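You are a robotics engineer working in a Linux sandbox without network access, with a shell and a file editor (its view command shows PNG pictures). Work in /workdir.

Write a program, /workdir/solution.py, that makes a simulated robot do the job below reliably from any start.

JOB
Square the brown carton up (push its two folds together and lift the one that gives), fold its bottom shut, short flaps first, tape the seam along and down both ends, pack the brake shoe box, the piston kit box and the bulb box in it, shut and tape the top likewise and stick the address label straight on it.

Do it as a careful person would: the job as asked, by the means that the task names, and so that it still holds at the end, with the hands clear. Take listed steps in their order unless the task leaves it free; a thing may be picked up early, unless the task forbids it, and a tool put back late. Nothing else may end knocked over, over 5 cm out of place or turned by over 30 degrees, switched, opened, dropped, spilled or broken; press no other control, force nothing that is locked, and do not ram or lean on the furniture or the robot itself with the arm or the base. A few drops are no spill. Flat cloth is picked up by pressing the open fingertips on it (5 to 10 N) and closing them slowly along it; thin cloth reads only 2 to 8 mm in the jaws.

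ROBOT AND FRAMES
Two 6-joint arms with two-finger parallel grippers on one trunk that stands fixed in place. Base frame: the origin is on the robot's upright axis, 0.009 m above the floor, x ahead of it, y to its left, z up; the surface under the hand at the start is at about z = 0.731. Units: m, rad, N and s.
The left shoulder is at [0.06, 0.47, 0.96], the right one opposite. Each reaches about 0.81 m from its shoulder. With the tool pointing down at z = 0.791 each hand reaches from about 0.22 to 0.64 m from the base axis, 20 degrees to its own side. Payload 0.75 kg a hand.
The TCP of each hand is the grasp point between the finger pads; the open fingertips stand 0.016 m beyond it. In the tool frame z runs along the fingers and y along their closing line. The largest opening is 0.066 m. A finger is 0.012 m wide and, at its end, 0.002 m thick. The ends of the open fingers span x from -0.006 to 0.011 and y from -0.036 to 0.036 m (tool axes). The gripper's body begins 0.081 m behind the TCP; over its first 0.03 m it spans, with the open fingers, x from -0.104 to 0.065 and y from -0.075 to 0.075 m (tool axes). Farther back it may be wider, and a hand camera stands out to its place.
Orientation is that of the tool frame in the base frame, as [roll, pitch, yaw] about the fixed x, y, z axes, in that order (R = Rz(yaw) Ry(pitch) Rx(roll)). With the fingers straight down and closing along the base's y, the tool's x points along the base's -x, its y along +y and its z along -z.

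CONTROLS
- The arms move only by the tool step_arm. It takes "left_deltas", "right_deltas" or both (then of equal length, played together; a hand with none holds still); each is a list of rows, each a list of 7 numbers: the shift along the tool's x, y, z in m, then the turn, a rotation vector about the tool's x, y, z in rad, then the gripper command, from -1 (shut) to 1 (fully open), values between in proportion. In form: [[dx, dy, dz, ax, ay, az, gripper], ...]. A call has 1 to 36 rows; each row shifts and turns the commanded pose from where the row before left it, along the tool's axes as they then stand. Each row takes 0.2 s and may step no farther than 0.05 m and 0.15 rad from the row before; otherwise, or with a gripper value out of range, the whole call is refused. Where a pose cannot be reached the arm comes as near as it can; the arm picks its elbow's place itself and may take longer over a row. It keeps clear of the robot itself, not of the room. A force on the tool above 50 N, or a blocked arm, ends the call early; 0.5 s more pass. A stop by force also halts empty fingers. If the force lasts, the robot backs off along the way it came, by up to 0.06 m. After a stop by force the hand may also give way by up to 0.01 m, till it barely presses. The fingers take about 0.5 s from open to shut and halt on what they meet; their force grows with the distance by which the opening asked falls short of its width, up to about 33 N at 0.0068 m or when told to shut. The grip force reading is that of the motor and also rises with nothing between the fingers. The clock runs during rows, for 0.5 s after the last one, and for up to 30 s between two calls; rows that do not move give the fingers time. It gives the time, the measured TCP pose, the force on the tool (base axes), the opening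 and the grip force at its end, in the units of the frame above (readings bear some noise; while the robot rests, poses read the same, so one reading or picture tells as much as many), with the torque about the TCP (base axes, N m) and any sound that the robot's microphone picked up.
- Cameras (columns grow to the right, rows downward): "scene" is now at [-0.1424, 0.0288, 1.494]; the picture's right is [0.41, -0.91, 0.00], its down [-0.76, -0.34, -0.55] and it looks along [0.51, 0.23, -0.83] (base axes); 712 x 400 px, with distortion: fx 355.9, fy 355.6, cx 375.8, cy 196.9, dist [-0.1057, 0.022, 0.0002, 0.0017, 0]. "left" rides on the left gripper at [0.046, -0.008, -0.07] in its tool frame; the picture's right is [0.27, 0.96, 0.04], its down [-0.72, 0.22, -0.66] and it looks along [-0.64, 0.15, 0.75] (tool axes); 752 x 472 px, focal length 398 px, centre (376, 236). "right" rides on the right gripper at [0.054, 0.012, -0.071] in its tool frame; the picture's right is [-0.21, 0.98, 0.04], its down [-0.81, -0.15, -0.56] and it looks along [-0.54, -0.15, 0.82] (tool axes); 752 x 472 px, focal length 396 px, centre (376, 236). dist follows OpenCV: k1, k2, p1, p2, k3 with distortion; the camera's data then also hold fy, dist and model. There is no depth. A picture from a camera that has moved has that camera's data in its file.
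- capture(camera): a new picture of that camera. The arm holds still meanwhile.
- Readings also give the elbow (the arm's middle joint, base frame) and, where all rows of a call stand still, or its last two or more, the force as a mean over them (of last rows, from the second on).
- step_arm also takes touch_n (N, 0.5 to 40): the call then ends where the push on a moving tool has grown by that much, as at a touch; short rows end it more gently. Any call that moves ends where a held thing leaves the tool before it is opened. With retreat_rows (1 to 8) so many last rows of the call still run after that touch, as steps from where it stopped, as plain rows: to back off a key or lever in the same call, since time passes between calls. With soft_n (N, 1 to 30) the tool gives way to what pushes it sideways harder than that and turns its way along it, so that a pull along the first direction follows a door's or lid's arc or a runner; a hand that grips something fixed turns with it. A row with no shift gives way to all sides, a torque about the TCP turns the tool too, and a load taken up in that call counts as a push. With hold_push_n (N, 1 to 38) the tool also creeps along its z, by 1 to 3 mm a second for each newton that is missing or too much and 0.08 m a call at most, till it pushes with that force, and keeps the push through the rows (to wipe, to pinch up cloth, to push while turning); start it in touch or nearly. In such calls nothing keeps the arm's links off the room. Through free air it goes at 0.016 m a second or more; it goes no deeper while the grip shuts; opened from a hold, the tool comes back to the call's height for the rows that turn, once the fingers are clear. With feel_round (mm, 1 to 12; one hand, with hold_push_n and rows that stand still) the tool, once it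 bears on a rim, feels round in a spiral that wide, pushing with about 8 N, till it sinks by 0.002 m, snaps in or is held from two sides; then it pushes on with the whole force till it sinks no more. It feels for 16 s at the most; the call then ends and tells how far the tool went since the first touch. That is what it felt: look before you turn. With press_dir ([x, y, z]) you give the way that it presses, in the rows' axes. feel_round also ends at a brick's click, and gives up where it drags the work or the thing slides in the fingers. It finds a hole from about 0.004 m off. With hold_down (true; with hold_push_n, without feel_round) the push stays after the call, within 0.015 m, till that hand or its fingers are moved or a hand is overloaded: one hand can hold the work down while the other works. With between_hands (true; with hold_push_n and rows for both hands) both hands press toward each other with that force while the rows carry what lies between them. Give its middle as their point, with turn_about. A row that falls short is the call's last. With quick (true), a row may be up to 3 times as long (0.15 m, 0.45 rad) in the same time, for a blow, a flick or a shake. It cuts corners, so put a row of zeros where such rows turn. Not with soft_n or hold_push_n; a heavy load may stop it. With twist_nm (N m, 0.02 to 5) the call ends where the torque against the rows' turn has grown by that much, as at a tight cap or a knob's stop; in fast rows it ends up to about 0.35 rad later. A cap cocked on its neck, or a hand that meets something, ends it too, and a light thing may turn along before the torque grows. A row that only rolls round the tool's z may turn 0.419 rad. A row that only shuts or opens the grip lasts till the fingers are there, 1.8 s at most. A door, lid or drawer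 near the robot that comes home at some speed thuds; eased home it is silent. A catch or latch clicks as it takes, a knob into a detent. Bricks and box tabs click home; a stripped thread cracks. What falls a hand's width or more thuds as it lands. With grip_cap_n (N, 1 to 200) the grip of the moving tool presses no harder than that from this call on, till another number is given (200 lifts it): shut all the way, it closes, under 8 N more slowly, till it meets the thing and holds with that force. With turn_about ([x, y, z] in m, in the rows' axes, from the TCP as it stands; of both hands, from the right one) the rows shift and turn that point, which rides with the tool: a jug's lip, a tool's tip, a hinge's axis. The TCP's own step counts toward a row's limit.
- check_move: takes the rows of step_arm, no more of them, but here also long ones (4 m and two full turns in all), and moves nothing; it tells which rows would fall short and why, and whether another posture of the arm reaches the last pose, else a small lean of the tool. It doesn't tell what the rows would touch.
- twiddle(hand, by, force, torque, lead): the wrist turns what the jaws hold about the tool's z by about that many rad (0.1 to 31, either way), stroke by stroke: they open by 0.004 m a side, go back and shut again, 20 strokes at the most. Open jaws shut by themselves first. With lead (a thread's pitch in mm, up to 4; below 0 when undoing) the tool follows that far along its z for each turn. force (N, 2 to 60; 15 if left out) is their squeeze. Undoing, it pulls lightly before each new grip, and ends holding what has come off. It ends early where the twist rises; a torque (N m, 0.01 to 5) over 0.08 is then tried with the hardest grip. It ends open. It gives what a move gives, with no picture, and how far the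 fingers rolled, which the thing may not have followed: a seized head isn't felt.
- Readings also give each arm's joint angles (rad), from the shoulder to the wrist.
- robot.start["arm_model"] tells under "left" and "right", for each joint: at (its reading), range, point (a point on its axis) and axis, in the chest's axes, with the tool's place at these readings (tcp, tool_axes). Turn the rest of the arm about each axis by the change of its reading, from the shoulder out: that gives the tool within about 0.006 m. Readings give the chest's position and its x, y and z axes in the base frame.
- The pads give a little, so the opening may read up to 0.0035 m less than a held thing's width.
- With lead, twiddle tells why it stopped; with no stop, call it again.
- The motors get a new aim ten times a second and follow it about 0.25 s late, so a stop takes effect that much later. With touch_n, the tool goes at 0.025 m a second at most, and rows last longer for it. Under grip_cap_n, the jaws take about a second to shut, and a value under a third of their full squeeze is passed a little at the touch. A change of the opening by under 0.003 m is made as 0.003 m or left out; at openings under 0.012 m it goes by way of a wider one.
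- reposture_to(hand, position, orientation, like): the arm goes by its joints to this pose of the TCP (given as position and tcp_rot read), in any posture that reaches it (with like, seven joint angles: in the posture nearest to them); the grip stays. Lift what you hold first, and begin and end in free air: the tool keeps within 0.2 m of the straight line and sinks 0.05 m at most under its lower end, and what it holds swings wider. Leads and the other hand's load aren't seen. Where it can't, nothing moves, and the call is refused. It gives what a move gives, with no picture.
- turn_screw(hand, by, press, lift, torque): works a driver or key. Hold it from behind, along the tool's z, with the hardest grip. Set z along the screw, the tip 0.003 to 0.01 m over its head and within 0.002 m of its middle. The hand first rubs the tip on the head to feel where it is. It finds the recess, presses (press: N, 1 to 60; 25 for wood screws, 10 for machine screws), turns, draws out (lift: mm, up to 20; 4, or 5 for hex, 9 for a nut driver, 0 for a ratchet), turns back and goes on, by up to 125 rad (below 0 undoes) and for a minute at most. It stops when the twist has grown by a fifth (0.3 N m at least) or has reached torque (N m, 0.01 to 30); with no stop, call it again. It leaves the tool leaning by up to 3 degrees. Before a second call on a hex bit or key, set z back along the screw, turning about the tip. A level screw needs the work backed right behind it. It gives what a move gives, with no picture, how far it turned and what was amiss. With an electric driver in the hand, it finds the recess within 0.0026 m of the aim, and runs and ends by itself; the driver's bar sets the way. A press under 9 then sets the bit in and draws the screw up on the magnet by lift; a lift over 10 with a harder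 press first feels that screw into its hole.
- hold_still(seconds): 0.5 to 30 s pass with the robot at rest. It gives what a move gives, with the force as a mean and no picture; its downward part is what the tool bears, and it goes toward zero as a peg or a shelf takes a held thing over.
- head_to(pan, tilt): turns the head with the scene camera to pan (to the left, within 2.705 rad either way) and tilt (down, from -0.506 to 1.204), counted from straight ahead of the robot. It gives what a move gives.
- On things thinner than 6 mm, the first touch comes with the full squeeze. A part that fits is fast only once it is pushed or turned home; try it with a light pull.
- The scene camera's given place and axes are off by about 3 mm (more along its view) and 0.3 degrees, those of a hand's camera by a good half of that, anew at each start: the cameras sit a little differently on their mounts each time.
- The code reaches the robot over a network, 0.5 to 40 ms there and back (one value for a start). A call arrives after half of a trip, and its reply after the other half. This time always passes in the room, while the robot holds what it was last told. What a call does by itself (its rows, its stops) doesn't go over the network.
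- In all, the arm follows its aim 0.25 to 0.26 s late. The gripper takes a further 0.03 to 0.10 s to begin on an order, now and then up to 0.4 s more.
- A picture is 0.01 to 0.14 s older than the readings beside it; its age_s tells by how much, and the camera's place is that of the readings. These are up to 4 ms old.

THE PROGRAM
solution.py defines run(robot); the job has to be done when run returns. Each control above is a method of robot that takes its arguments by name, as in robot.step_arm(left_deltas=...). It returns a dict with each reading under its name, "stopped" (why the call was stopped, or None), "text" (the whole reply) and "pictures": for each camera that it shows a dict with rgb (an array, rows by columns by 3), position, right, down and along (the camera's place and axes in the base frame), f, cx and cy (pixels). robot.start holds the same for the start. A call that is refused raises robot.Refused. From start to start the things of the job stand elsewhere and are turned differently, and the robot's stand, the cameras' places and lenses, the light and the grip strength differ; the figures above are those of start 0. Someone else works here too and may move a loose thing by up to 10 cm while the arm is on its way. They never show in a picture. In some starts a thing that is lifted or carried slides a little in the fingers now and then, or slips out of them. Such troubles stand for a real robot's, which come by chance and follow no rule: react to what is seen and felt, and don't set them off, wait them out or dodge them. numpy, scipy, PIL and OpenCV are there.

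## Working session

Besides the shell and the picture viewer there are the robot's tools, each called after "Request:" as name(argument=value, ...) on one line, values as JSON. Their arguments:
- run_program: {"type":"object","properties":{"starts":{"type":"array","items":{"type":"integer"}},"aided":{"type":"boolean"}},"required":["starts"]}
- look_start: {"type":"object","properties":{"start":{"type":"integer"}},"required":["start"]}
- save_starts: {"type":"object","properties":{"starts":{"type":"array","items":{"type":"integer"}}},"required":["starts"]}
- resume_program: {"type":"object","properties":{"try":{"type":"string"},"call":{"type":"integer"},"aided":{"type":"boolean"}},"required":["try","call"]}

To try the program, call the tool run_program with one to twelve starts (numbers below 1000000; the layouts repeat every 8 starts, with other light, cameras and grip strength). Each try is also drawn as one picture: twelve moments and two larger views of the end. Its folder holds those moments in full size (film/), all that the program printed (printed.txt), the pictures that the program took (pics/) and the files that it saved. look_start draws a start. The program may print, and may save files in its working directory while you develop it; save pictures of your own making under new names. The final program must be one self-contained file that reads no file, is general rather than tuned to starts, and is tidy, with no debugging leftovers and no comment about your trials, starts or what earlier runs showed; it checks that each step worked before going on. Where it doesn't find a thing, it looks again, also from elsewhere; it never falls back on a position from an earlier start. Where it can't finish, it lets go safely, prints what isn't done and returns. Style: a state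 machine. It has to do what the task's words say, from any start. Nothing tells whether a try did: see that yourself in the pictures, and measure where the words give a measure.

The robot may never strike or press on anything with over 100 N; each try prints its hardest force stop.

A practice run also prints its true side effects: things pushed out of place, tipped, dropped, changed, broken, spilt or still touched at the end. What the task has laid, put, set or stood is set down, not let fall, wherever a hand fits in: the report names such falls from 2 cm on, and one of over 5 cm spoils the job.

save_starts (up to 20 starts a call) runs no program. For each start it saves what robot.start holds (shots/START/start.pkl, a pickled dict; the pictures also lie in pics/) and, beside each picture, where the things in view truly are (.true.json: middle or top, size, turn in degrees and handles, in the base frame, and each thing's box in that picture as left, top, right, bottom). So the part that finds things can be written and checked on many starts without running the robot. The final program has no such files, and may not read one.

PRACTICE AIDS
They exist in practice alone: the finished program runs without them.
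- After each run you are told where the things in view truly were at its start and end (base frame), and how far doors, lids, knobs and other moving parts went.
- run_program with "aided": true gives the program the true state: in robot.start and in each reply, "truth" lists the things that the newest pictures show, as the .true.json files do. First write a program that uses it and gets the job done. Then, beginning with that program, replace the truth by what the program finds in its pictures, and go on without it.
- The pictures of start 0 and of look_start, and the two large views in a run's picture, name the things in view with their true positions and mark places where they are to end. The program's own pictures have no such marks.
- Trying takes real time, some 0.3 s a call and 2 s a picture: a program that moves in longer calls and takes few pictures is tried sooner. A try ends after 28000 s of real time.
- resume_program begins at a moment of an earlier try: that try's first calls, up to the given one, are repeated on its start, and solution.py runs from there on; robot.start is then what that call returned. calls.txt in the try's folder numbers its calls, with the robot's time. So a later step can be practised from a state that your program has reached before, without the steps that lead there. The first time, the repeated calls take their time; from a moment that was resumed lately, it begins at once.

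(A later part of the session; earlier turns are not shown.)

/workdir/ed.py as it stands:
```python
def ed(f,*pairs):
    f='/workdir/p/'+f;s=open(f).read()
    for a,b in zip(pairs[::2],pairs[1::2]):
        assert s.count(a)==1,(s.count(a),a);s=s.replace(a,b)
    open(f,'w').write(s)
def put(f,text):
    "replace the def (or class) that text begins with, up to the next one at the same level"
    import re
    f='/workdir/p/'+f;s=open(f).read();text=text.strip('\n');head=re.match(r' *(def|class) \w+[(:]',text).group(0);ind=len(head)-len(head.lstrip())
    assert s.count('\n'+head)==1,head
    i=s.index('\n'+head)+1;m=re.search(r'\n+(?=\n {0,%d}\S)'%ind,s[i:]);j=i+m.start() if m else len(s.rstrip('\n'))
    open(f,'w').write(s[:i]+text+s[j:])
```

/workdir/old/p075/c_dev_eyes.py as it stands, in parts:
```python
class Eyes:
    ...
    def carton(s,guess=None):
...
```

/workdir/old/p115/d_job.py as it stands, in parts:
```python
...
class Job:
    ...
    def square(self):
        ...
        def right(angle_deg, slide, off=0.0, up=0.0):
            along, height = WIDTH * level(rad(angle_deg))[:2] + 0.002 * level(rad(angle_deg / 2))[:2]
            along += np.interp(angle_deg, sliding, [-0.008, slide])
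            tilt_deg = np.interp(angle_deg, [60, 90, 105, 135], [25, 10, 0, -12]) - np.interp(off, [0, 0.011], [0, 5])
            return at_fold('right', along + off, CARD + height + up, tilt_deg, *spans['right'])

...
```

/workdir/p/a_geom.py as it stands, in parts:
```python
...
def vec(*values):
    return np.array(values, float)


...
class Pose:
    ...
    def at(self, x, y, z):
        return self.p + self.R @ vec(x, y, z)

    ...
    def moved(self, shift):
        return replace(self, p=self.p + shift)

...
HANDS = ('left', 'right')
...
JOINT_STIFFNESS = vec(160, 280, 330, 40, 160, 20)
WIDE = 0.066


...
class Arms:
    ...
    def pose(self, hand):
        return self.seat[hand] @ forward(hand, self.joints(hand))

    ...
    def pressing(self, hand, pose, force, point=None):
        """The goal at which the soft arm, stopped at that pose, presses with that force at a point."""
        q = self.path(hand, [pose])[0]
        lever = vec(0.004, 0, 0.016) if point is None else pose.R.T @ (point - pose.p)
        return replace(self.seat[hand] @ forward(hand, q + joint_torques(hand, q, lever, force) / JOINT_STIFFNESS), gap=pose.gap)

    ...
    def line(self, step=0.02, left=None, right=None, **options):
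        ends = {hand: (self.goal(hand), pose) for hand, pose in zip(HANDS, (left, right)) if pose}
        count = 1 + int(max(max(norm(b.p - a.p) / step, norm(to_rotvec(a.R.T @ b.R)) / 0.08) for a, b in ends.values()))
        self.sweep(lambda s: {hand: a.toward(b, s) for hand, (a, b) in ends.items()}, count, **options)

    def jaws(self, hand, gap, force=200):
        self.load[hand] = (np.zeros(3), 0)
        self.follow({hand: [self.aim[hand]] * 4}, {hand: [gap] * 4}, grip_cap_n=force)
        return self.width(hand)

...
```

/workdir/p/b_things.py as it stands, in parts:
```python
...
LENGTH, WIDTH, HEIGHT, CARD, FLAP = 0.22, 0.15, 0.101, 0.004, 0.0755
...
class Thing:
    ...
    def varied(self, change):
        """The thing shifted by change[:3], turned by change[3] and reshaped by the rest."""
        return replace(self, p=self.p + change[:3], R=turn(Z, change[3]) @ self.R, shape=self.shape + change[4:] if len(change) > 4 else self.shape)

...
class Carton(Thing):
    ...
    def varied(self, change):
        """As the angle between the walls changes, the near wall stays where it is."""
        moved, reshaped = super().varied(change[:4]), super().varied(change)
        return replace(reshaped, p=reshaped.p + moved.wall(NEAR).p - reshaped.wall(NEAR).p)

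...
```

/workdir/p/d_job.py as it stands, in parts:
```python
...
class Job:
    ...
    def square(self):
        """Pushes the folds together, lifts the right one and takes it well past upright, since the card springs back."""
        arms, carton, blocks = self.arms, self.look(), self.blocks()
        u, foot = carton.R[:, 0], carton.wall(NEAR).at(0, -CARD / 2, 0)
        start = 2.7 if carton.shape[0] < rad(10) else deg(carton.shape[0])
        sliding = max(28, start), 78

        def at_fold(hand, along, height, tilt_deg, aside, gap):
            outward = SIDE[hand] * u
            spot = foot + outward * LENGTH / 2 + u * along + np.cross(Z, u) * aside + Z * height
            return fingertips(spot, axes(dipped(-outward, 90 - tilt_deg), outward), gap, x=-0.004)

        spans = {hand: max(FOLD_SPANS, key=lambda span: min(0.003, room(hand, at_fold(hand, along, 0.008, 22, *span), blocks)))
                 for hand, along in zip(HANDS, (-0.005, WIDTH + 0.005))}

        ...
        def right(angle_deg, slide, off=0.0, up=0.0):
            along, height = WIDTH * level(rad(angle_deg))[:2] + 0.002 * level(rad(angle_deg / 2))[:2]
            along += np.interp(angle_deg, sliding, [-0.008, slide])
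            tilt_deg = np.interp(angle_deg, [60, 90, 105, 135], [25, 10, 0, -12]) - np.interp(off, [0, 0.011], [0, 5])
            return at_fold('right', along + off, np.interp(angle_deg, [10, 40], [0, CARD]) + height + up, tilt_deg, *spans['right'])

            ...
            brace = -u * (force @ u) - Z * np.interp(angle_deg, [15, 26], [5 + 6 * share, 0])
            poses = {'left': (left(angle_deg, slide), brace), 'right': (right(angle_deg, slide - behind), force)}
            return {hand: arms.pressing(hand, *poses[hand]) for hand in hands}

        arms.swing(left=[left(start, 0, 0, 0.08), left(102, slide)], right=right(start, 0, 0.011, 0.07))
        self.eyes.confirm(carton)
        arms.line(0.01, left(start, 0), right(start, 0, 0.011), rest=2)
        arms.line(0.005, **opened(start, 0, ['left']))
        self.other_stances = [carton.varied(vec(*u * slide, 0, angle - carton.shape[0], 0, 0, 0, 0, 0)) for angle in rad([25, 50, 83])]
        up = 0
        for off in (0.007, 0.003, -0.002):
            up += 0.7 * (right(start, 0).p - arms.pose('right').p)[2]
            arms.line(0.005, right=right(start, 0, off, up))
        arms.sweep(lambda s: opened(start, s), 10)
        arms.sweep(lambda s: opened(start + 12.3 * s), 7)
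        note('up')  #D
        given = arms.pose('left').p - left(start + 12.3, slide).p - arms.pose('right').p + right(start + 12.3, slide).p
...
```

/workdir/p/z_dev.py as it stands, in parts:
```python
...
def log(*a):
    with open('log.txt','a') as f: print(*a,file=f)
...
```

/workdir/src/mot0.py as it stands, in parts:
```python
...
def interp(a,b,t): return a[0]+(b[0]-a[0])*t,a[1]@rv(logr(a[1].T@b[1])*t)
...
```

```bash
cd /workdir && sed -n 400,830p p/d_job.py
```

```text
        def push(angle_deg, force=0.0, off=0.0):
            dip_deg, twist_deg, skew_deg = (np.interp(angle_deg, [0, 30, 65, 100, 130], keys)
                                            for keys in ([0, 21, 34, 45, 68], [0, 0, 30, 48, 42], [10, 12, 14, 10, 0]))
            poses = {}
            for hand, side, inward in (('left', LEFT, turn(Z, -rad(skew_deg)) @ u), ('right', RIGHT, -u)):
                R = axes(dipped(inward, dip_deg), dipped(inward, dip_deg - 90) * np.tan(rad(twist_deg)) - w)
                pose = on_edge(carton.flap(side, rad(angle_deg)), R).moved(Z * off)
                poses[hand] = arms.pressing(hand, pose, dipped(inward, dip_deg + 69) * force)
            return poses

        stops = (0, 30, 65, 100, 122 if self.upright else 130, 60)
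        arms.swing(**{hand: [push(angle_deg, 0, 0.05 * (angle_deg == 0))[hand] for angle_deg in stops] for hand in HANDS})
        self.eyes.confirm(carton)
        arms.line(**push(0, 0, 0.012))
        arms.line(0.004, **push(0, 1.5))
        for a, b in zip(stops, stops[1:]):
            arms.sweep(lambda s: push(a + (b - a) * s, 2.5) if b > a else push(a + (b - a) * s, 0, 0.012 * s), 11)
            note(b)  #D
            require(max(norm(arms.lag(hand)) for hand in HANDS) < 0.024, 'a short flap is jammed')
        arms.line(**push(30, 0, 0.06))
        arms.swing(**PARK)
        self.carton = carton.folded(0, 65, 0, 65)
        self.look()  #D
        return 'fold_far'

    def fold_far(self):
        arms, carton = self.arms, self.look()
        lid, start = carton.lid(), carton.flap_deg(FAR)
        u, w = carton.R[:, 0], carton.R[:, 1]

        def hold(up):
            return fingertips(lid.at(-0.052 - 0.15 * min(up, 0.06), 0.012, up - 0.016), turn(u, rad(14)) @ axes(dipped(-u, 67), -w), WIDE, y=0.035)

        def roll(a, b):
            arms.sweep(lambda s: {'left': pinch(carton, 'left', FAR, a + (b - a) * s)}, 1 + int(abs(b - a) / 4))

        grip = pinch(carton, 'left', FAR, start, 0.04)
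        arms.swing(left=[grip.back(0.08).moved(Z * 0.03), grip, pinch(carton, 'left', FAR, 80)], right=hold(0.14))
        arms.line(left=grip.back(0.05))
        arms.line(left=grip, right=hold(0.06 if start < 25 else 0.14))
        require(0.002 < arms.jaws('left', 0, 15) < 0.007, 'the jaws have missed the far flap')
        if start < 25:
            arms.line(0.005, right=hold(0))
        note('held')  #D
        roll(start, 44)
        note('44')  #D
        arms.line(0.01, right=hold(0.14))
        roll(44, 78)
        note('78')  #D
        arms.swing(right=PARK['right'])
        roll(78, 60)
        self.carton = carton.folded(carton.flap_deg(NEAR), 87, 58, 87)
        return 'fold_near'

    def fold_near(self):
        """A finger's back bears down on the flap's edge, so that the carton neither slides nor tips; then the far flap is let go."""
        arms, carton = self.arms, self.look()
        u, w = carton.R[:, 0], carton.R[:, 1]

        def push(angle_deg, share=0.0, off=0.0):
            R = axes(dipped(w, np.interp(angle_deg, [0, 25, 90], [0, 21, 33])), -u)
            force = w * np.interp(angle_deg, [0, 25], [2, 0]) - Z * np.interp(angle_deg, [20, 45, 90], [7, 5.5, 5])
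            return arms.pressing('right', on_edge(carton.flap(NEAR, rad(angle_deg)), R).moved(Z * off), force * share)

        arms.swing(right=[push(0, 0, 0.05), push(45), push(90)])
        arms.line(right=push(0, 0, 0.012))
        arms.line(0.004, right=push(0, 1))
        note('on')  #D
        for a in (0, 45):
            arms.sweep(lambda s: {'right': push(a + 45 * s, 1)}, 14)
            note(a + 45, 'scene', I_(1000 * (arms.pose('right').p - push(a + 45).p) @ carton.R))  #D
            require(norm(arms.pose('right').p - push(a + 45).p) < 0.016, 'the near flap is jammed')
        arms.sweep(lambda s: {'right': push(90 - 45 * s, 0, 0.015 * s)}, 9)
        arms.line(right=push(30, 0, 0.05))
        held, crease = arms.goal('left'), carton.flap(FAR, 0).p
        arms.sweep(lambda s: {'left': nudge(vec(0, 0, 0, *u * rad(-22 * s)), crease) @ held}, 6)
        arms.jaws('left', 0.03)
        arms.line(left=arms.goal('left').back(0.07))
        arms.line(left=arms.goal('left').moved(Z * 0.06))
        self.carton = carton.folded(*CREASED)
        return 'hold_flaps'

    def hold_flaps(self):
        """Both long flaps are pressed shut at once; the left hand then spreads its fingers over the seam, which frees the right."""
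        arms, carton = self.arms, self.look()

        def push(s, force, off=0.0):
            angles = np.interp(s, [0, 0.9], [CREASED[NEAR] - 4, 90]), np.interp(s, [0, 1], [CREASED[FAR] - 4, 90])
            poses = on_near_flap(carton, angles[0], off), on_far_flap(carton, angles[1], off)
            return {hand: arms.pressing(hand, pose, carton.flap(side, rad(angle)).R[:, 1] * force)
                    for hand, side, angle, pose in zip(HANDS[::-1], (NEAR, FAR), angles, poses)}

        arms.swing(**{hand: [push(0, 0, 0.012)[hand].back(0.06), push(1, 0)[hand]] for hand in HANDS})
        arms.line(**push(0, 0, 0.012))
        arms.line(0.005, **push(0, 1))
        arms.sweep(lambda s: push(s, 1.5 + 3.5 * s), 13)
        arms.line(0.004, right=push(1, 9)['right'])
        note('shut', 'scene', *[I_(1000 * (arms.pose(hand).p - push(1, 0)[hand].p) @ carton.R) for hand in HANDS])  #D
        require(all(self.rests_on(*item) for item in push(1, 0).items()), 'the long flaps have not come down on the short ones')
        self.carton = carton.folded(90, 90, 90, 90)
        require(self.look().near(carton, 0.015, 7), 'the carton has slid away under the hands')
        carton = self.carton
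        spread = on_far_flap(carton, 90, 0, 0.052, 0)
        arms.sweep(lambda s: {'left': arms.pressing('left', on_far_flap(carton, 90, 0, spread.gap * s), -Z * 5)}, 8)
        note('open', 'scene', I_(1000 * (arms.pose('left').p - on_far_flap(carton, 90, 0, 0.052).p) @ carton.R))  #D
        arms.line(0.004, left=arms.pressing('left', spread, -Z * 14))
        note('pressed', 'scene', I_(1000 * (arms.pose('left').p - spread.p) @ carton.R))  #D
        require(self.rests_on('left', spread), 'the long flaps are not held shut')
        arms.line(0.01, right=arms.pose('right').back(0.05).moved(carton.R[:, 0] * 0.02))
        arms.swing(right=arms.aim['right'] - vec(0.6, 0.1, 0, 0, 0, 0))
        arms.swing(right=PARK['right'])
        return 'take_gun'

    def take_gun(self):
        arms, gun = self.arms, self.eyes.follow(self.gun)
        arms.swing(right=gun_grip(gun, 0.034).back(0.2))
        arms.line(right=gun_grip(gun).back(0.09))
        gun = self.eyes.confirm(gun, 'right', 0.015)
        grip = gun_grip(gun)
        arms.line(right=grip.back(0.06))
        arms.line(0.01, right=grip, rest=2)
        note('around', None)  #D
        held_up = -arms.lag('right')[2]
        require(held_up < 0.009, 'the fingers have come down on the tape gun')
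        if held_up > 0.002:
            gun = gun.varied(vec(0, 0, held_up, 0))
            arms.line(0.003, right=gun_grip(gun), rest=2)
            note('eased', None)  #D
        if not (self.gun_place and gun.near(self.gun, 0.03, 15)):
            self.gun_place = self.gun = gun
        require(0.015 < arms.jaws('right', 0) < 0.025, 'the jaws have missed the handle of the tape gun')
        arms.load['right'] = (GUN_GRIP.inverse().at(*GUN_BALANCE), GUN_WEIGHT)
        arms.sweep(lambda s: {'right': gun_raised(gun, s, GUN_PICK)}, 22)
        require(arms.width('right') > 0.015, 'the tape gun has slipped out')
        return 'right_gun'

    def swing_gun(self, *poses):
        """Takes the gun to the first of the poses; it is turned high up, since it may hang low."""
        target = best_posture('right', list(poses))
        for roll in (self.arms.aim['right'][5], target[5]):
            self.arms.swing(right=vec(*GUN_ALOFT, roll))
        self.arms.swing(right=list(poses))

    def right_gun(self):
        """Its weight may have swivelled the gun in the jaws: the hand turns back while the gun's side rests against the carton."""
        arms, carton = self.arms, self.look()
        self.swing_gun(roomiest('right', [gun_beside(carton, 1, off, 0.03) for off in (0.06, 0.045, 0.035)], [], 0.02), gun_beside(carton, 0))
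        arms.line(0.01, right=gun_beside(carton, 1, 0.005))
        note('beside', 'right')  #D
        arms.sweep(lambda s: {'right': gun_beside(carton, 1 - s)}, 20, rest=3)
        note('righted', 'right')  #D
        arms.line(right=gun_beside(carton, 0, 0.015, 0.01))
        arms.line(right=gun_beside(carton, 0, 0.02, 0.1))
        for bend in (1, -1):
            arms.swing(right=GUN_HANGING * (1, 1, 1, 1, bend, 1))
        return 'tape'

    def tape(self):
        """Rolls up the right end, along the seam and down the left end, and tips the gun onto its blade to cut."""
        arms, lid = self.arms, self.look().lid()
        u, w = lid.R[:, 0], lid.R[:, 1]
        end, top = LENGTH / 2 + CARD + ROLLER_RADIUS, ROLLER_RADIUS
        bias, now = np.zeros(3), [end + 0.03, 0.03, -30, 0, 0]

        def at(along, height, lean_deg, push_u, push_z):
            seam = lid.moved(lid.R @ bias)
            return {'right': arms.pressing('right', gun_at(seam, along, height, lean_deg) @ GUN_GRIP, u * push_u + Z * push_z, seam.at(along, 0, height))}

        def roller():
            return self.held_gun().at(*GUN_ROLLER)

        def roll(*key, step=0.005, rest=1, feel=None):
            count = 1 + int(max(norm(np.subtract(key, now)[:2]) / step, abs(key[2] - now[2]) / 3))
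            arms.sweep(lambda s: at(*mix(now, key, s)), count, rest)
            now[:] = key
            TAPE.append(f"{I_([key[0]*1000, key[1]*1000])}>{I_(roller() * 1000 - vec(key[0], 0, key[1]) * 1000)}{'!' * (arms.width('right') > 0.02)}{''.join(w[0] for w in ' '.join(SPY.snd).split())}"); SPY.snd = []  #D
            require(arms.width('right') < 0.024 and abs(roller()[0] - key[0] - bias[0]) < 0.02, 'the roller has caught on the carton')
            if feel is not None:
                bias[feel] = np.clip((roller() - vec(key[0], 0, key[1]))[feel], -0.013, 0.013)

        def aside():
            return roller_aside(self.eyes.view('left'), lid.at(now[0], 0, now[1]), w)

        arms.swing(right=[gun_at(lid, *key) @ GUN_GRIP for key in (now[:3], (end, -0.04, -58), (0, 0, 10), (-end, -0.04, 60))])
        miss = aside()
        require(miss is not None and abs(miss) < 0.033, 'the tape gun does not hang straight in the jaws')
        askew = miss - np.clip(miss, -0.008, 0.008)
        bias[1] = ROLLER_DRIFT - 0.7 * miss - 0.3 * askew
        roll(end + 0.02, -0.041, -58, 0, 0, step=0.015)
        for height in (-0.041, -0.038, -0.022, -0.003):
            roll(end, height, -58, -4.5, 0, rest=3, feel=0)
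            bias[1] += askew / 6
        roll(end + 0.004, top + 0.02, -45, 0, 0)
        bias[0] /= 2
        for along, over in ((0.101, 0.02), (0.086, 0.008)):
            roll(along + 0.002, top + over, 5, 0, 0)
            bias[1] -= 0.7 * (aside() or 0)
            roll(along, top, 5, 0, -6, rest=3, feel=2)
        for along in (0.075, 0.05):
            bias[1] -= 0.7 * (aside() or 0)
            roll(along, top, 5, 0, -8, feel=2)
        bias[1] -= 0.7 * (aside() or 0)
        arms.line(0.01, left=arms.pose('left').moved(Z * 0.04 - u * 0.01))
        arms.swing(left=steady(lid, 0.03))
        arms.line(0.005, left=arms.pressing('left', steady(lid, 0), -Z * 16))
        note('hold')  #D
        for along in (0, -0.06, -0.103):
            bias[1] += ROLLER_DRIFT / 3
            roll(along, top, 8, 0, -9, feel=2)
        note('try')  #D
        roll(-0.107, top + 0.002, 20, 0, 0)
        bias[:] = bias[2], bias[1], 0.3 * bias[2]
        roll(-end - 0.011, top, 50, 0, -1)
        arms.line(0.005, left=arms.pressing('left', steady(lid, 0), -Z * 20))
        roll(-end - 0.011, -0.013, steepest_lean(lid, -0.013), 0, 0)
        for height in (-0.013, -0.016, -0.031, -0.05):
            roll(-end, height, steepest_lean(lid, height), 5.5, 0, rest=3, feel=0)
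        note('end', 'scene', now[2])  #D
        roll(-end, -0.05, 30, 3, 0, rest=3)
        return 'lift_gun'

    def lift_gun(self):
        """Takes the gun off the carton from wherever its roller is, and then the left hand."""
        arms, lid, gun = self.arms, self.carton.lid(), self.held_gun()
        along, _, height = gun.at(*GUN_ROLLER)
        keys = [(along, height, deg(np.arcsin(gun.R[0, 0]))), (1.22 * along, height + 0.004, -200 * along), (1.35 * along, 0.06, -120 * along), (0.1, 0.1, 0)]
        for a, b in zip(keys, keys[1:]):
            arms.sweep(lambda s: {'right': gun_at(lid, *mix(a, b, s)) @ GUN_GRIP}, 12)
        arms.line(0.01, left=arms.pose('left').moved(Z * 0.05))
        return 'put_gun'

    def put_gun(self):
        """Between its two uses the gun lies a little aside if it is in the way; in the end it is back in its place."""
        arms, aside = self.arms, np.clip(np.vstack(self.gun_place.blocks())[:, 1].max() + 0.34, 0, 0.04)
        self.gun = self.gun_place if self.upright else self.gun_place.varied(vec(0, -aside, 0, 0))
        arms.swing(left=PARK['left'])
        self.swing_gun(gun_raised(self.gun, 1, GUN_GRIP))
        arms.sweep(lambda s: {'right': gun_raised(self.gun, 1 - s, GUN_GRIP)}, 22, rest=2)
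        arms.jaws('right', 0.034)
        arms.line(right=gun_grip(self.gun).back(0.2))
        arms.swing(right=PARK['right'])
        return 'check_tape'

    def check_tape(self):
        arms, lid = self.arms, self.look().lid()
        on_top = tape_runs(self.eyes.view(), lid.at(-0.102, 0, 0), lid.at(0.102, 0, 0), lid.R[:, 1])
        edges = {hand: lid.at(SIDE[hand] * (LENGTH / 2 + CARD), 0, 0) for hand in HANDS}
        arms.swing(**{hand: viewing(hand, edges[hand] - Z * 0.03, aside_deg, 38, 0, 0.22) for hand, aside_deg in zip(HANDS, (0, 50))})
        on_ends = [tape_runs(self.eyes.view(hand), edge - Z * 0.01, edge - Z * 0.032, lid.R[:, 1]) for hand, edge in edges.items()]
        arms.swing(**PARK)
        require(on_top and all(on_ends), 'the tape does not run along the whole seam and down both ends')
        self.steps_done += 1
        return 'take_label' if self.upright else 'tip_over'

    def tip_over(self):
        self.carry(REST_PLACE, (60, 12, 12, 0), (-30, 12, 12, 0.03),
                   lambda carton: clamp(carton.at(0, -0.036, -0.026), heading(carton.R[:, 0]), 80, (12, 12), 0.01).items())
        return 'set_upright'

    def set_upright(self):
        def needs(carton):
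            carton = replace(carton, R=carton.R * (1, -1, -1))
            return [('left', box_slot(carton, -1, self.boxes[0], height)) for height in (0.075, CROSSING)]

        self.carry(PACK_PLACE, (80, 12, 12, 0.036), (-10, 13, 13, 0.026), needs)
        self.carton = Carton(self.carton.p, self.carton.R * (1, -1, -1), vec(np.pi - self.carton.shape[0], 0, 0, 0, 0, np.pi / 2))
        self.upright = True
        return 'pick_box'

    def pick_box(self):
        """Takes the nearest box; one that cannot be taken as it must be held in the carton is first brought closer."""
        if not self.boxes:
            self.steps_done = 3
            return 'shift'
        arms, carton = self.arms, self.look()
        self.boxes = sorted((self.eyes.follow(box, masks=carton.solids()) for box in self.boxes), key=lambda box: box.p[0])
        box = self.boxes[0]
        blocks = self.blocks(but=box) + carton.blocks()
        direct = [(way, lean, *box.hold) for lean in range(0, 7 if box.size[1] > 0.048 else 13, 2) for way in (1, -1)]
        by_end = [(way, lean, box.size[0] - 0.022, 0.013, dip) for lean in range(0, 29, 2) for dip in (65, 80, 55, 45) for way in (1, -1)]
        grips = {manner: box_grip(box, *manner) for manner in direct + by_end}
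        manner = max(grips, key=lambda key: min(0.001, room('left', grips[key], blocks), spare_reach('left', grips[key].back(0.1)) - 0.006))
        log('room', room('left', box_grip(box, *manner), blocks), manner)  #D
        arms.swing(left=[grips[manner].back(0.1) @ nudge(vec(0, 0, 0, 0, rad(11), 0), -Z * HAND), grips[manner]])
        box = self.boxes[0] = self.eyes.confirm(box, 'left', 0.02)
        grip = box_grip(box, *manner)
        arms.line(0.012, left=grip.back(0.035), rest=3)
        self.eyes.confirm(box, 'left', 0.008)
        arms.line(0.01, left=grip, rest=2)
        note('around', None)  #D
        require(abs(arms.jaws('left', 0, 8.5) - box.size[1]) < 0.009, f'the jaws have missed the {box.name}')
        self.taken_at = grip
        note('grip', 'left')  #D
        if manner not in direct:
            return 'fetch_box'
        arms.line(0.008, left=arms.goal('left').back(0.03).moved(Z * 0.04))
        note('lifted', 'left')  #D
        return 'place_box'

    def fetch_box(self):
        """Slides the held box to the nearest free spot at which it can be taken for packing."""
        arms, box, grip = self.arms, self.boxes[0], self.arms.goal('left')
        blocks = self.blocks(but=box) + self.carton.blocks()

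        def merit(change):
            way = [box.varied(change * s).solids()[0] for s in (0.2, 0.4, 0.6, 0.8, 1)]
            moved = box.varied(change)
            margins = [min(distance(hull, block), distance(block, hull)) for hull in way for block in blocks]
            margins += [room('left', box_grip(moved, 1, 0, *box.hold), blocks), (moved.p - self.table.p) @ self.table.R[:, 0] - 0.05]
            return min(*margins, 0.01) - 0.01 * norm(change * (1, 1, 1, 0.1))

        change = max((vec(x, y, 0, 0) for x in np.arange(-0.24, 0.01, 0.03) for y in np.arange(-0.06, 0.13, 0.03)), key=merit)
        log('fetch', change, merit(change))  #D
        arms.line(0.008, left=grip.moved(change[:3] + Z * 0.002))
        arms.jaws('left', WIDE)
        self.boxes[0], self.taken_at = box.varied(change), None
        arms.line(0.01, left=arms.goal('left').back(0.09))
        arms.swing(left=PARK['left'])
        return 'pick_box'

    def place_box(self):
        arms, carton, box = self.arms, self.look(), self.boxes[0]
        slot = (0, -1, 1)[len(self.boxes) - 1]
        outside = box_slot(carton, slot, box, CROSSING).moved(carton.R @ vec(-0.22, 0.05, 0))

        def move(a, b, count, rest=1):
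            arms.sweep(lambda s: {'left': box_slot(carton, slot, box, a + (b - a) * s)}, count, rest)

        def check(most_lag):
            require(abs(arms.width('left') - box.size[1]) < 0.009, f'the {box.name} has slipped')
            require(norm(arms.lag('left')) < most_lag, f'the {box.name} has caught on something')
            self.eyes.confirm(carton)

        arms.swing(left=outside)
        arms.line(left=box_slot(carton, slot, box, CROSSING))
        check(0.014)
        note('over', 'left')  #D
        move(CROSSING, 0.04, 16)
        check(0.014)
        move(0.04, 0, 8, 3)
        check(0.022)
        note('down', 'left')  #D
        arms.jaws('left', arms.width('left') + 0.009)
        self.boxes, self.taken_at = self.boxes[1:], None
        move(0, CROSSING, 18)
        arms.line(left=outside)
        arms.swing(left=PARK['left'])
        return 'pick_box'

    def shift(self):
        """Brings the carton to where both hands can fold and tape it."""
        self.carry(WORK_PLACE if self.upright else STAND_PLACE, *SHIFTING, self.work_needs)
        return self.next_fold()

    def next_fold(self):
        if min(self.carton.flap_deg(LEFT), self.carton.flap_deg(RIGHT)) < 45:
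            return 'fold_short' if self.upright else 'true_up'
        return 'fold_far' if self.carton.flap_deg(NEAR) < 30 else 'hold_flaps'

    def check_place(self):
        """After a trouble in folding or taping: the flaps have sprung back, and the carton may have been moved."""
        self.carton = self.carton.sprung_back()
        return self.next_fold() if self.look().near(self.set_at, 0.025, 12) else 'shift'

    def take_label(self):
        arms, carton = self.arms, self.look()
        self.label = label = self.inspect('left', self.eyes.follow(self.label, masks=carton.solids()))
        along = label.R[:, 0]
        grips = [fingertips(label.at(0.014 - LABEL_LENGTH / 2, 0, 0), axes(dipped(turn(Z, skew) @ along, 18), turn(Z, skew) @ label.R[:, 1] * way), 0.02, x=0)
                 for skew in rad([0, -12, -24]) for way in (1, -1)]
        grip = max(grips, key=lambda grip: min(0.01, *(room('left', grip.back(back), carton.blocks()) for back in (0, 0.06, 0.12))))
        arms.swing(left=[grip.back(0.06).moved(Z * 0.1), grip])
        arms.line(left=grip.back(0.04))
        note('before', 'left')  #D
        arms.line(0.006, left=grip)
        arms.jaws('left', 0)
        self.taken_at = grip = replace(grip, gap=0)
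        arms.line(0.006, left=grip.back(0.085).moved(Z * 0.025))
        arms.line(0.01, left=grip.back(0.135).moved(Z * 0.1))
        note('pulled', 'left')  #D
        return 'lay_label'

    def lay_label(self):
        """Sets the label's drooping end on the lid and brings the pinched end down in an arc."""
        arms, lid = self.arms, self.look().lid()
        u, R = lid.R[:, 0], lid.R @ turn(Y, rad(4)) @ self.label.R.T @ self.taken_at.R

        def left(angle_deg, gap=0.0):
            return fingertips(lid.at(LABEL_LENGTH / 2 - 0.1 * cos(rad(angle_deg)), 0, 0.005 + 0.1 * sin(rad(angle_deg))), R, gap, x=0)

        arms.swing(left=left(35).moved(Z * 0.04))
        self.eyes.confirm(self.carton)
        arms.line(0.01, left=left(35).moved(Z * 0.01))
        require(label_hangs(self.eyes.view(), lid), 'the label is not in the jaws')
        arms.sweep(lambda s: {'left': left(35 * (1 - s))}, 15)
        arms.jaws('left', 0.008)
        self.taken_at = None
        arms.line(0.004, left=left(0, 0.008).moved(-u * 0.03 + Z * 0.004))
        arms.line(left=left(0, 0.008).moved(-u * 0.08 + Z * 0.08))
        return 'rub_label'

    def rub_label(self):
        arms, lid = self.arms, self.look().lid()
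        spots = [fingertips(lid.at(along, 0, 0), axes(dipped(lid.R[:, 0], 42), -Z), 0.04, x=0.009) for along in np.linspace(0.047, -0.047, 6)]
        arms.swing(left=spots[-1].moved(Z * 0.06))
        for spot in spots:
            arms.line(left=spot.moved(Z * 0.012))
            arms.line(0.006, left=arms.pressing('left', spot, -Z * 9), rest=2)
            arms.line(0.01, left=spot.moved(Z * 0.015))
        arms.line(left=spots[-1].moved(Z * 0.08))
        arms.swing(**PARK)
        return 'check_label'

    def check_label(self):
        lid, view = self.look().lid(), self.eyes.view()
        label, share = refine(view, search(view, LaidLabel(lid.p, lid.R), range(-9, 10, 3), 0.04))
        log('  laid', I_(1000 * (label.p - lid.p)), deg(heading(lid.R.T @ label.R[:, 0])), share)  #D
        require(share > label.likeness and label.near(lid, 0.04, 8), 'the label does not lie straight on the lid')
        return 'done'

    def find_label(self):
        """After a trouble in laying it: the label is still on its feeder, in the jaws or on the lid."""
        if refine(self.eyes.view(), self.label)[1] > 0.8:
            self.taken_at = None
            return 'take_label'
        return 'lay_label' if self.taken_at else 'rub_label'


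def run(robot):
    Job(robot).run()
```

```bash
cd /workdir && cat t/sq.py; cat LS; cat LG; ls -d tries/118* 2>/dev/null | head -3; ls | head -50; grep -n "^CARD\|^LENGTH\|LABEL_" p/b_things.py
```

```text
exec(open('/workdir/t/h.py').read())
for r in sorted(sum((glob.glob(f'/workdir/runs/{a}*') for a in sys.argv[1:]),[])):
    sv,tr=pickle.load(open(r+'/saves.pkl','rb'))
    for k,s in enumerate(sv):
        if s[0]!='square': continue
        J,A,_,T=pickle.loads(s[2]);J,A=rich(J),rich(A);c=J['carton'];u=c.R[:,0];foot=c.wall(NEAR).at(0,-CARD/2,0);F=Pose(foot,np.column_stack([u,np.cross(Z,u),Z]));out={h:[] for h in HANDS}
        for n,st,cm,rep in [t for t in tr if t[0]>s[1]][1:9]:
            for h in HANDS:
                P=A['seat'][h]@forward(h,np.delete(rep[h+'_joint angles'],2)+A['offset'][h]);p=(F.inverse()@P).at(-0.004,0,0.016)
                tips=[(F.inverse()@P).at(-0.004,y,0.016)[2] for y in (-.027,.027)]
                if cm[h][4]: out[h].append(I_((p-X*(-LENGTH/2 if h=='left' else LENGTH/2+WIDTH))*1000)+(f"F{I_((rep[h+'_force']@F.R)[::2])}" if h=='left' else ''))
        print(r[-11:].replace('_start',' '),'L',*out['left'],'R',*out['right'][-4:-1])
#!/bin/bash
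# one-line summaries: troubles and last state
for d in runs/$1*; do echo "$(basename $d): $(grep '^==' $d/log.txt | tail -1)"; grep -n 'TROUBLE\|STOP\|  note \|Error\|crack\|thud' $d/log.txt | sed 's/ l(.*|/ |/' | cut -c1-200; done
#!/bin/bash
# LG run from_idx to_idx [width]: log between save indices
awk -v a=$2 -v b=$3 '/^== /{i=$2} i>=a&&i<=b' runs/$1/log.txt | sed -E 's/ F\([^)]*\)//g; s/ ?add\([^)]*\)[^ ]*//; s/ [lr]\(3(2[89]|3[012]),-?3(4[89]|5[012]),11[12].\) lag\([^)]*\) w[0-9]+//g; s/ call [0-9]+ t=[0-9]+//' | cut -c1-${4:-220}
L
LB
LD
LG
LL
LS
LT
__pycache__
ed.py
exp
mk
mk2
old
p
pics
runs
shots
solution.py
src
start0
t
3:LENGTH, WIDTH, HEIGHT, CARD, FLAP = 0.22, 0.15, 0.101, 0.004, 0.0755
12:LABEL_LENGTH, LABEL_WIDTH, FEEDER_HEIGHT = 0.114, 0.076, 0.0755
205:        return [solid(self, 0, (LABEL_LENGTH, LABEL_WIDTH, 0))]
208:        parts = (0.0265, 0.118, 0.12), (0, LABEL_LENGTH, LABEL_WIDTH)
```

```bash
cd /workdir && cat p/z_dev.py; cat mk2
```

```text
import pickle, base64, traceback, time, zlib
np.set_printoptions(precision=4,suppress=True,linewidth=200)
DEVOFF={0:[[0.32,0,-0.45,-0.54,1.11,-2.83],[-1.31,-0.1,-0.1,3.11,0.6,-1.52]],3:[[0.56,-0.14,0.57,-0.97,-1.76,-2.38],[0.9,-0.33,0.94,-0.86,-3.14,3.08]]}
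def log(*a):
    with open('log.txt','a') as f: print(*a,file=f)
I_=lambda v:','.join(str(int(round(x))) for x in v)
class Spy:
    def __init__(s,robot): s.r=robot;s.start=robot.start;s.Refused=robot.Refused;s.n=DEV['call'];s.shots=[];s.T={};s.seen={};s.moved=set();s.saves=[];s.trace=[];s.job=None;s.snd=[]
    def __getattr__(s,name):
        def f(**k):
            r=getattr(s.r,name)(**k);s.n+=1
            if name=='capture':
                a=s.job.arms;p=dict(r['pictures'][k['camera']]);p['rgb']=cv2.imencode('.png',p['rgb'])[1].ravel()
                s.shots.append(dict(cam=k['camera'],tag=s.job.state,pic=p,off=dict(a.offset),seat=plain(a.seat),err=dict(s.job.eyes.mount_error),job=plain({k:v for k,v in s.job.__dict__.items() if k not in('arms','eyes')}),r={k:v for k,v in {**a.reply,**r}.items() if k not in('pictures','truth')},truth=r.get('truth'),n=s.n))
                s.seen={t['name'].replace('brown carton ',''):t for t in r.get('truth') or []};s.T.update(s.seen)
            else:
                s.moved|={h for h in HANDS if h+'_deltas' in k}
                s.trace.append((s.n,s.job.state,{h:(s.job.arms.aim[h]-s.job.arms.offset[h],s.job.arms.command(h),s.job.arms.lead[h],0,h+'_deltas' in k) for h in HANDS},{k:v for k,v in r.items() if k not in('pictures','truth')}))
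                if r.get('stopped'): log('  STOP',s.n,r['stopped'])
                s.snd+=[l[7:] for l in r['text'].split('\n') if l.startswith('heard')]
                ex=[l for l in r['text'].split('\n') if not any(k in l for k in('time_s','_position','tcp_rot','_force','mean force','torque:','gripper_w','joint angles','elbow:','chest','head pan','joints allow','stops so','stopped in','heard'))]
                if ex and name!='check_move': log('  note',s.n,ex)
            return r
        return f
def note(tag='',cam='scene',*more):
    a=SPY.job.arms;T=SPY.seen if cam=='' else {}
    if cam and DEV['pics']: SPY.capture(camera=cam);SPY.shots[-1]['tag']=tag;T=SPY.seen
    log(' ',f'[{len(SPY.shots)-1}]' if cam is not None else '',tag,*[f"{h[0]}({I_(a.pose(h).p*1000)}) lag({I_(a.lag(h)*1000)}) F({I_(a.reply[h+'_force'])}) w{a.width(h)*1000:.0f}" for h in HANDS if h in SPY.moved],'|',
        *['sq%.0f'%(180-t['now'] if 'back' in n else t['now']) for n,t in T.items() if 'wall' in n][:1],*sorted(f"{''.join(w[0] for w in n.split()[1::-1])}{t['now']:.0f}" for n,t in T.items() if 'flap' in n and abs(t['now'])>1.5 and not(SPY.job.upright and 'bottom' in n and t['now']>88)),
        *[f"{n[:3]}({I_(vec(*T[n]['centre'])*1000)}){T[n].get('yaw',0):.0f}/{T[n].get('tilt','')}" for n in DEV['watch'] if n in T],*pivot(T),*SPY.snd,*more);SPY.moved=set();SPY.snd=[]
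def pivot(T):
    a=SPY.job.arms;t=T.get('red tape gun')
    if t and a.load['right'][1]:
        h=(a.pose('right')@GUN_GRIP.inverse()).R.T@(vec(*t['centre'])-vec(*t['handles'][0]));yield 'droop%.0f'%deg(np.arctan2(-h[2],h[0]))
def seen(g,f,share,*more):
    SPY.shots[-1].update(guess=plain(g),found=plain(f),tag='look '+f.name)
    note(f"look {f.name[:5]}({I_([*f.p*1000,deg(heading(f.R[:,0]))])}) by({I_([*(f.p-g.p)[:2]*1000,deg(wrap(heading(f.R[:,0])-heading(g.R[:,0])))])}) {I_(deg(np.ravel(f.shape)))} {share:.2f}",'',*more)
TAPE=[]
def checkpoint(job):
    if TAPE: log('  roll',*TAPE);TAPE.clear()
    d={k:v for k,v in job.__dict__.items() if k not in('arms','eyes')}
    SPY.saves.append((job.state,SPY.n,pickle.dumps((plain(d),plain({k:v for k,v in job.arms.__dict__.items() if k not in('robot','reply')}),plain({k:v for k,v in job.eyes.__dict__.items() if k not in('robot','arms')}),SPY.T)),{k:v for k,v in job.arms.reply.items() if k!='pictures'}))
    log(f"== {len(SPY.saves)-1} {job.state} call {SPY.n} t={job.arms.reply['time_s']:.0f}")
    if len(SPY.saves)>DEV['count'] or sum(job.troubles.values())>DEV['troubles'] or (len(SPY.saves)>1 and job.state==DEV['stop']): raise KeyboardInterrupt
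def plain(v):
    if hasattr(v,'__dataclass_fields__'): return ('@',type(v).__name__,plain(v.__dict__))
    if isinstance(v,dict): return {k:plain(x) for k,x in v.items()}
    return [plain(x) for x in v] if isinstance(v,list) else v
def rich(v):
    if isinstance(v,tuple) and len(v)==3 and isinstance(v[0],str) and v[0]=='@': return globals()[v[1]](**rich(v[2]))
    if isinstance(v,dict): return {k:rich(x) for k,x in v.items()}
    return [rich(x) for x in v] if isinstance(v,list) else v
def run(robot):
    global SPY
    SPY=Spy(robot);job=SPY.job=Job(SPY)
    if DEV['saved']:
        a,b,c,SPY.T=pickle.loads(base64.b64decode(DEV['saved']));job.__dict__.update(rich(a));job.arms.__dict__.update(rich(b));job.eyes.__dict__.update(rich(c))
    if DEV['state']: job.state=DEV['state']
    job.troubles=Counter()
    try: job.run()
    except KeyboardInterrupt: pass
    except Exception: log(traceback.format_exc()[-700:]);print('EXCEPTION')
    pickle.dump(SPY.shots,open('log.pkl','wb'));pickle.dump((SPY.saves,SPY.trace),open('saves.pkl','wb'))
#!/usr/bin/env python3
# mk2 [-r RUN -i SAVE] [-state S] [-stop S] [-n count] [-w watch,..] [-q] [-final]
import argparse,glob,pickle,base64,re
ap=argparse.ArgumentParser()
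for o in('-r','-state','-stop'): ap.add_argument(o)
ap.add_argument('-i',type=int,default=-1);ap.add_argument('-n',type=int,default=999);ap.add_argument('-t',type=int,default=0);ap.add_argument('-w',default='brown carton');ap.add_argument('-q',action='store_true');ap.add_argument('-final',action='store_true')
a=ap.parse_args();F=sorted(glob.glob('/workdir/p/*.py'))
if a.final: s=''.join(l for f in F if 'dev' not in f for l in open(f) if not l.rstrip().endswith('#D')).rstrip()+'\n'
else:
    D=dict(troubles=a.t,call=0,saved=None,state=a.state,stop=a.stop,count=a.n,watch=a.w.split(','),pics=not a.q,reply=None)
    if a.r:
        run=sorted(glob.glob('/workdir/runs/'+a.r+'*'))[-1];st,n,blob,r=pickle.load(open(run+'/saves.pkl','rb'))[0][a.i]
        D.update(call=n,saved=base64.b64encode(blob).decode());pickle.dump(r,open('/tmp/reply.pkl','wb'));print('resume',run.split('/')[-1],'call',n,st)
    s=''.join(open(f).read() for f in F)+f'DEV={D!r}\n'
open('/workdir/solution.py','w').write(s);compile(s,'solution.py','exec')
```

```bash
cd /workdir && cat > /tmp/e.py <<'E'
from ed import *
ed('d_job.py',
"""        sliding = max(28, start), 78
""","""        sliding, felt = (max(28, start), 78), dict.fromkeys(HANDS, 0.0)
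""",
"np.cross(Z, u) * aside + Z * height","np.cross(Z, u) * aside + Z * (height + felt[hand])",
"np.interp(angle_deg, [10, 40], [0, CARD]) + height + up","CARD + height + up",
"""        self.other_stances = [carton.varied(vec(*u * slide, 0, angle""",
"""        if start < 10:
            felt['right'] = arms.feel_height('right', right(start, 0, 0.011), foot[2]) + (0, -0.0015, 0.0015)[self.troubles['square'] % 3]
            log('  felt', felt['right'])  #D
        self.other_stances = [carton.varied(vec(*u * slide, 0, angle""")
ed('a_geom.py',
"""    def jaws(self, hand""","""    def feel_height(self, hand, pose, height):
        \"\"\"Touches down from a pose with the fingers' outer edges and tells how far above that height they came to rest.\"\"\"
        touch = pose.moved(Z * (height - pose.at(*FINGER_EDGE)[2]))
        self.line(0.003, **{hand: self.pressing(hand, touch, -Z * 7)}, rest=2)
        above = np.clip(self.pose(hand).at(*FINGER_EDGE)[2] - height, -0.005, 0.005)
        self.line(0.003, **{hand: pose.moved(Z * above)}, rest=2)
        return above

    def jaws(self, hand""",
"WIDE = 0.066\n","WIDE, FINGER_EDGE = 0.066, (0.011, 0, 0.016)\n")
E
python3 - < /tmp/e.py; ./mk2 -stop check_square; grep -h "given" runs/11[5-8]*/log.txt | tr '\n' ' ' | sed 's/given//g' | cut -c1-700; python3 t/sq.py 115_start39 116 117 118_start3[79] | cut -c1-250
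```

```text
   0.0022124863532083103    -0.00010324476135597661    0.000439244571019505    0.00046952552765212017    0.0010929510689525002    -0.0003990532667717306    -0.0017317335094155758    0.0008268255026194618    -0.0007900657080423716    0.0011619146351395636    -0.0011476854792996359    -0.0003932884367050312    -0.00032486609899167227    -0.0009185643437751955    8.503637043297808e-05    -0.0001403605228941598 
115 39 L -4,0,4F-10,4 -4,0,4F-4,7 -2,1,7F-20,-3 37,-23,12F4,-6 76,-5,22F3,1 R -7,-9,12 -6,-9,12 -23,-15,44
115 39 L -4,1,5F-9,6 -3,1,5F4,12 -1,0,8F-29,0 30,-23,15F2,-5 64,-3,23F3,-2 R -5,-17,11 -6,-16,11 -24,-21,44
115 39 L -4,-2,5F-16,6 -4,-1,5F2,14 -2,-2,7F-14,-2 24,-22,16F6,-4 64,-3,24F10,-5 R -6,-15,12 -6,-15,12 -26,-23,42
115 39 L -8,-4,7F3,-3 R
116 30 L -3,0,5F-9,6 -3,0,6F-2,9 -4,0,5F-18,18 -4,0,5F-20,16 55,2,20F-3,0 R -6,-11,11 -6,-10,12 -10,-13,39
116 39 L -4,0,4F-9,5 -4,0,4F-1,13 -3,-1,4F-26,17 32,-23,6F-3,15 R -6,-10,11 -7,-9,12 -24,-15,44
116 39 L -3,3,9F0,2 -4,0,4F10,4 -2,-2,4F-11,12 19,-18,6F-11,6 R -8,-13,11 -8,-11,11 -24,-15,44
116 39 L -4,-2,5F-10,4 -3,0,6F11,11 -2,-3,4F-19,18 -1,-2,5F-4,18 65,-5,22F11,-6 R -6,-15,10 -7,-17,10 -25,-24,43
116 39 L -3,1,5F8,9 -4,0,5F13,11 -3,-1,6F-30,18 -3,-1,5F-8,19 38,-2,15F6,-7 R -6,-18,10 -9,-16,10 -13,-18,41
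117 39 L -3,1,4F-1,6 -3,1,4F1,12 -3,1,5F-20,12 -2,0,5F-16,12 68,0,18F0,1 R -7,-8,7 -7,-9,7 -11,-11,36
118 37 L -5,16,3F-3,4 -4,16,4F1,12 -4,17,4F-21,15 -3,16,4F-17,16 3,47,8F-30,6 R -6,3,7 -8,2,7 -9,0,34
118 37 L -5,-1,2F-8,6 -4,0,3F-3,13 -3,1,3F-19,16 -3,0,3F-22,11 0,25,8F-31,8 R -8,-8,7 -9,-9,7 -10,-12,34
118 37 L -4,-10,4F2,3 -5,-11,3F-6,5 -3,-12,3F-16,11 -4,-12,2F-11,10 -8,27,14F-25,-4 R -7,-17,6 -9,-18,7 -11,-19,37
118 37 L R
118 39 L -4,-1,4F-8,4 -4,0,4F0,12 -3,-1,3F-23,12 -2,-1,4F-8,14 67,0,19F-1,1 R -3,-9,7 -7,-9,8 -10,-11,36
```

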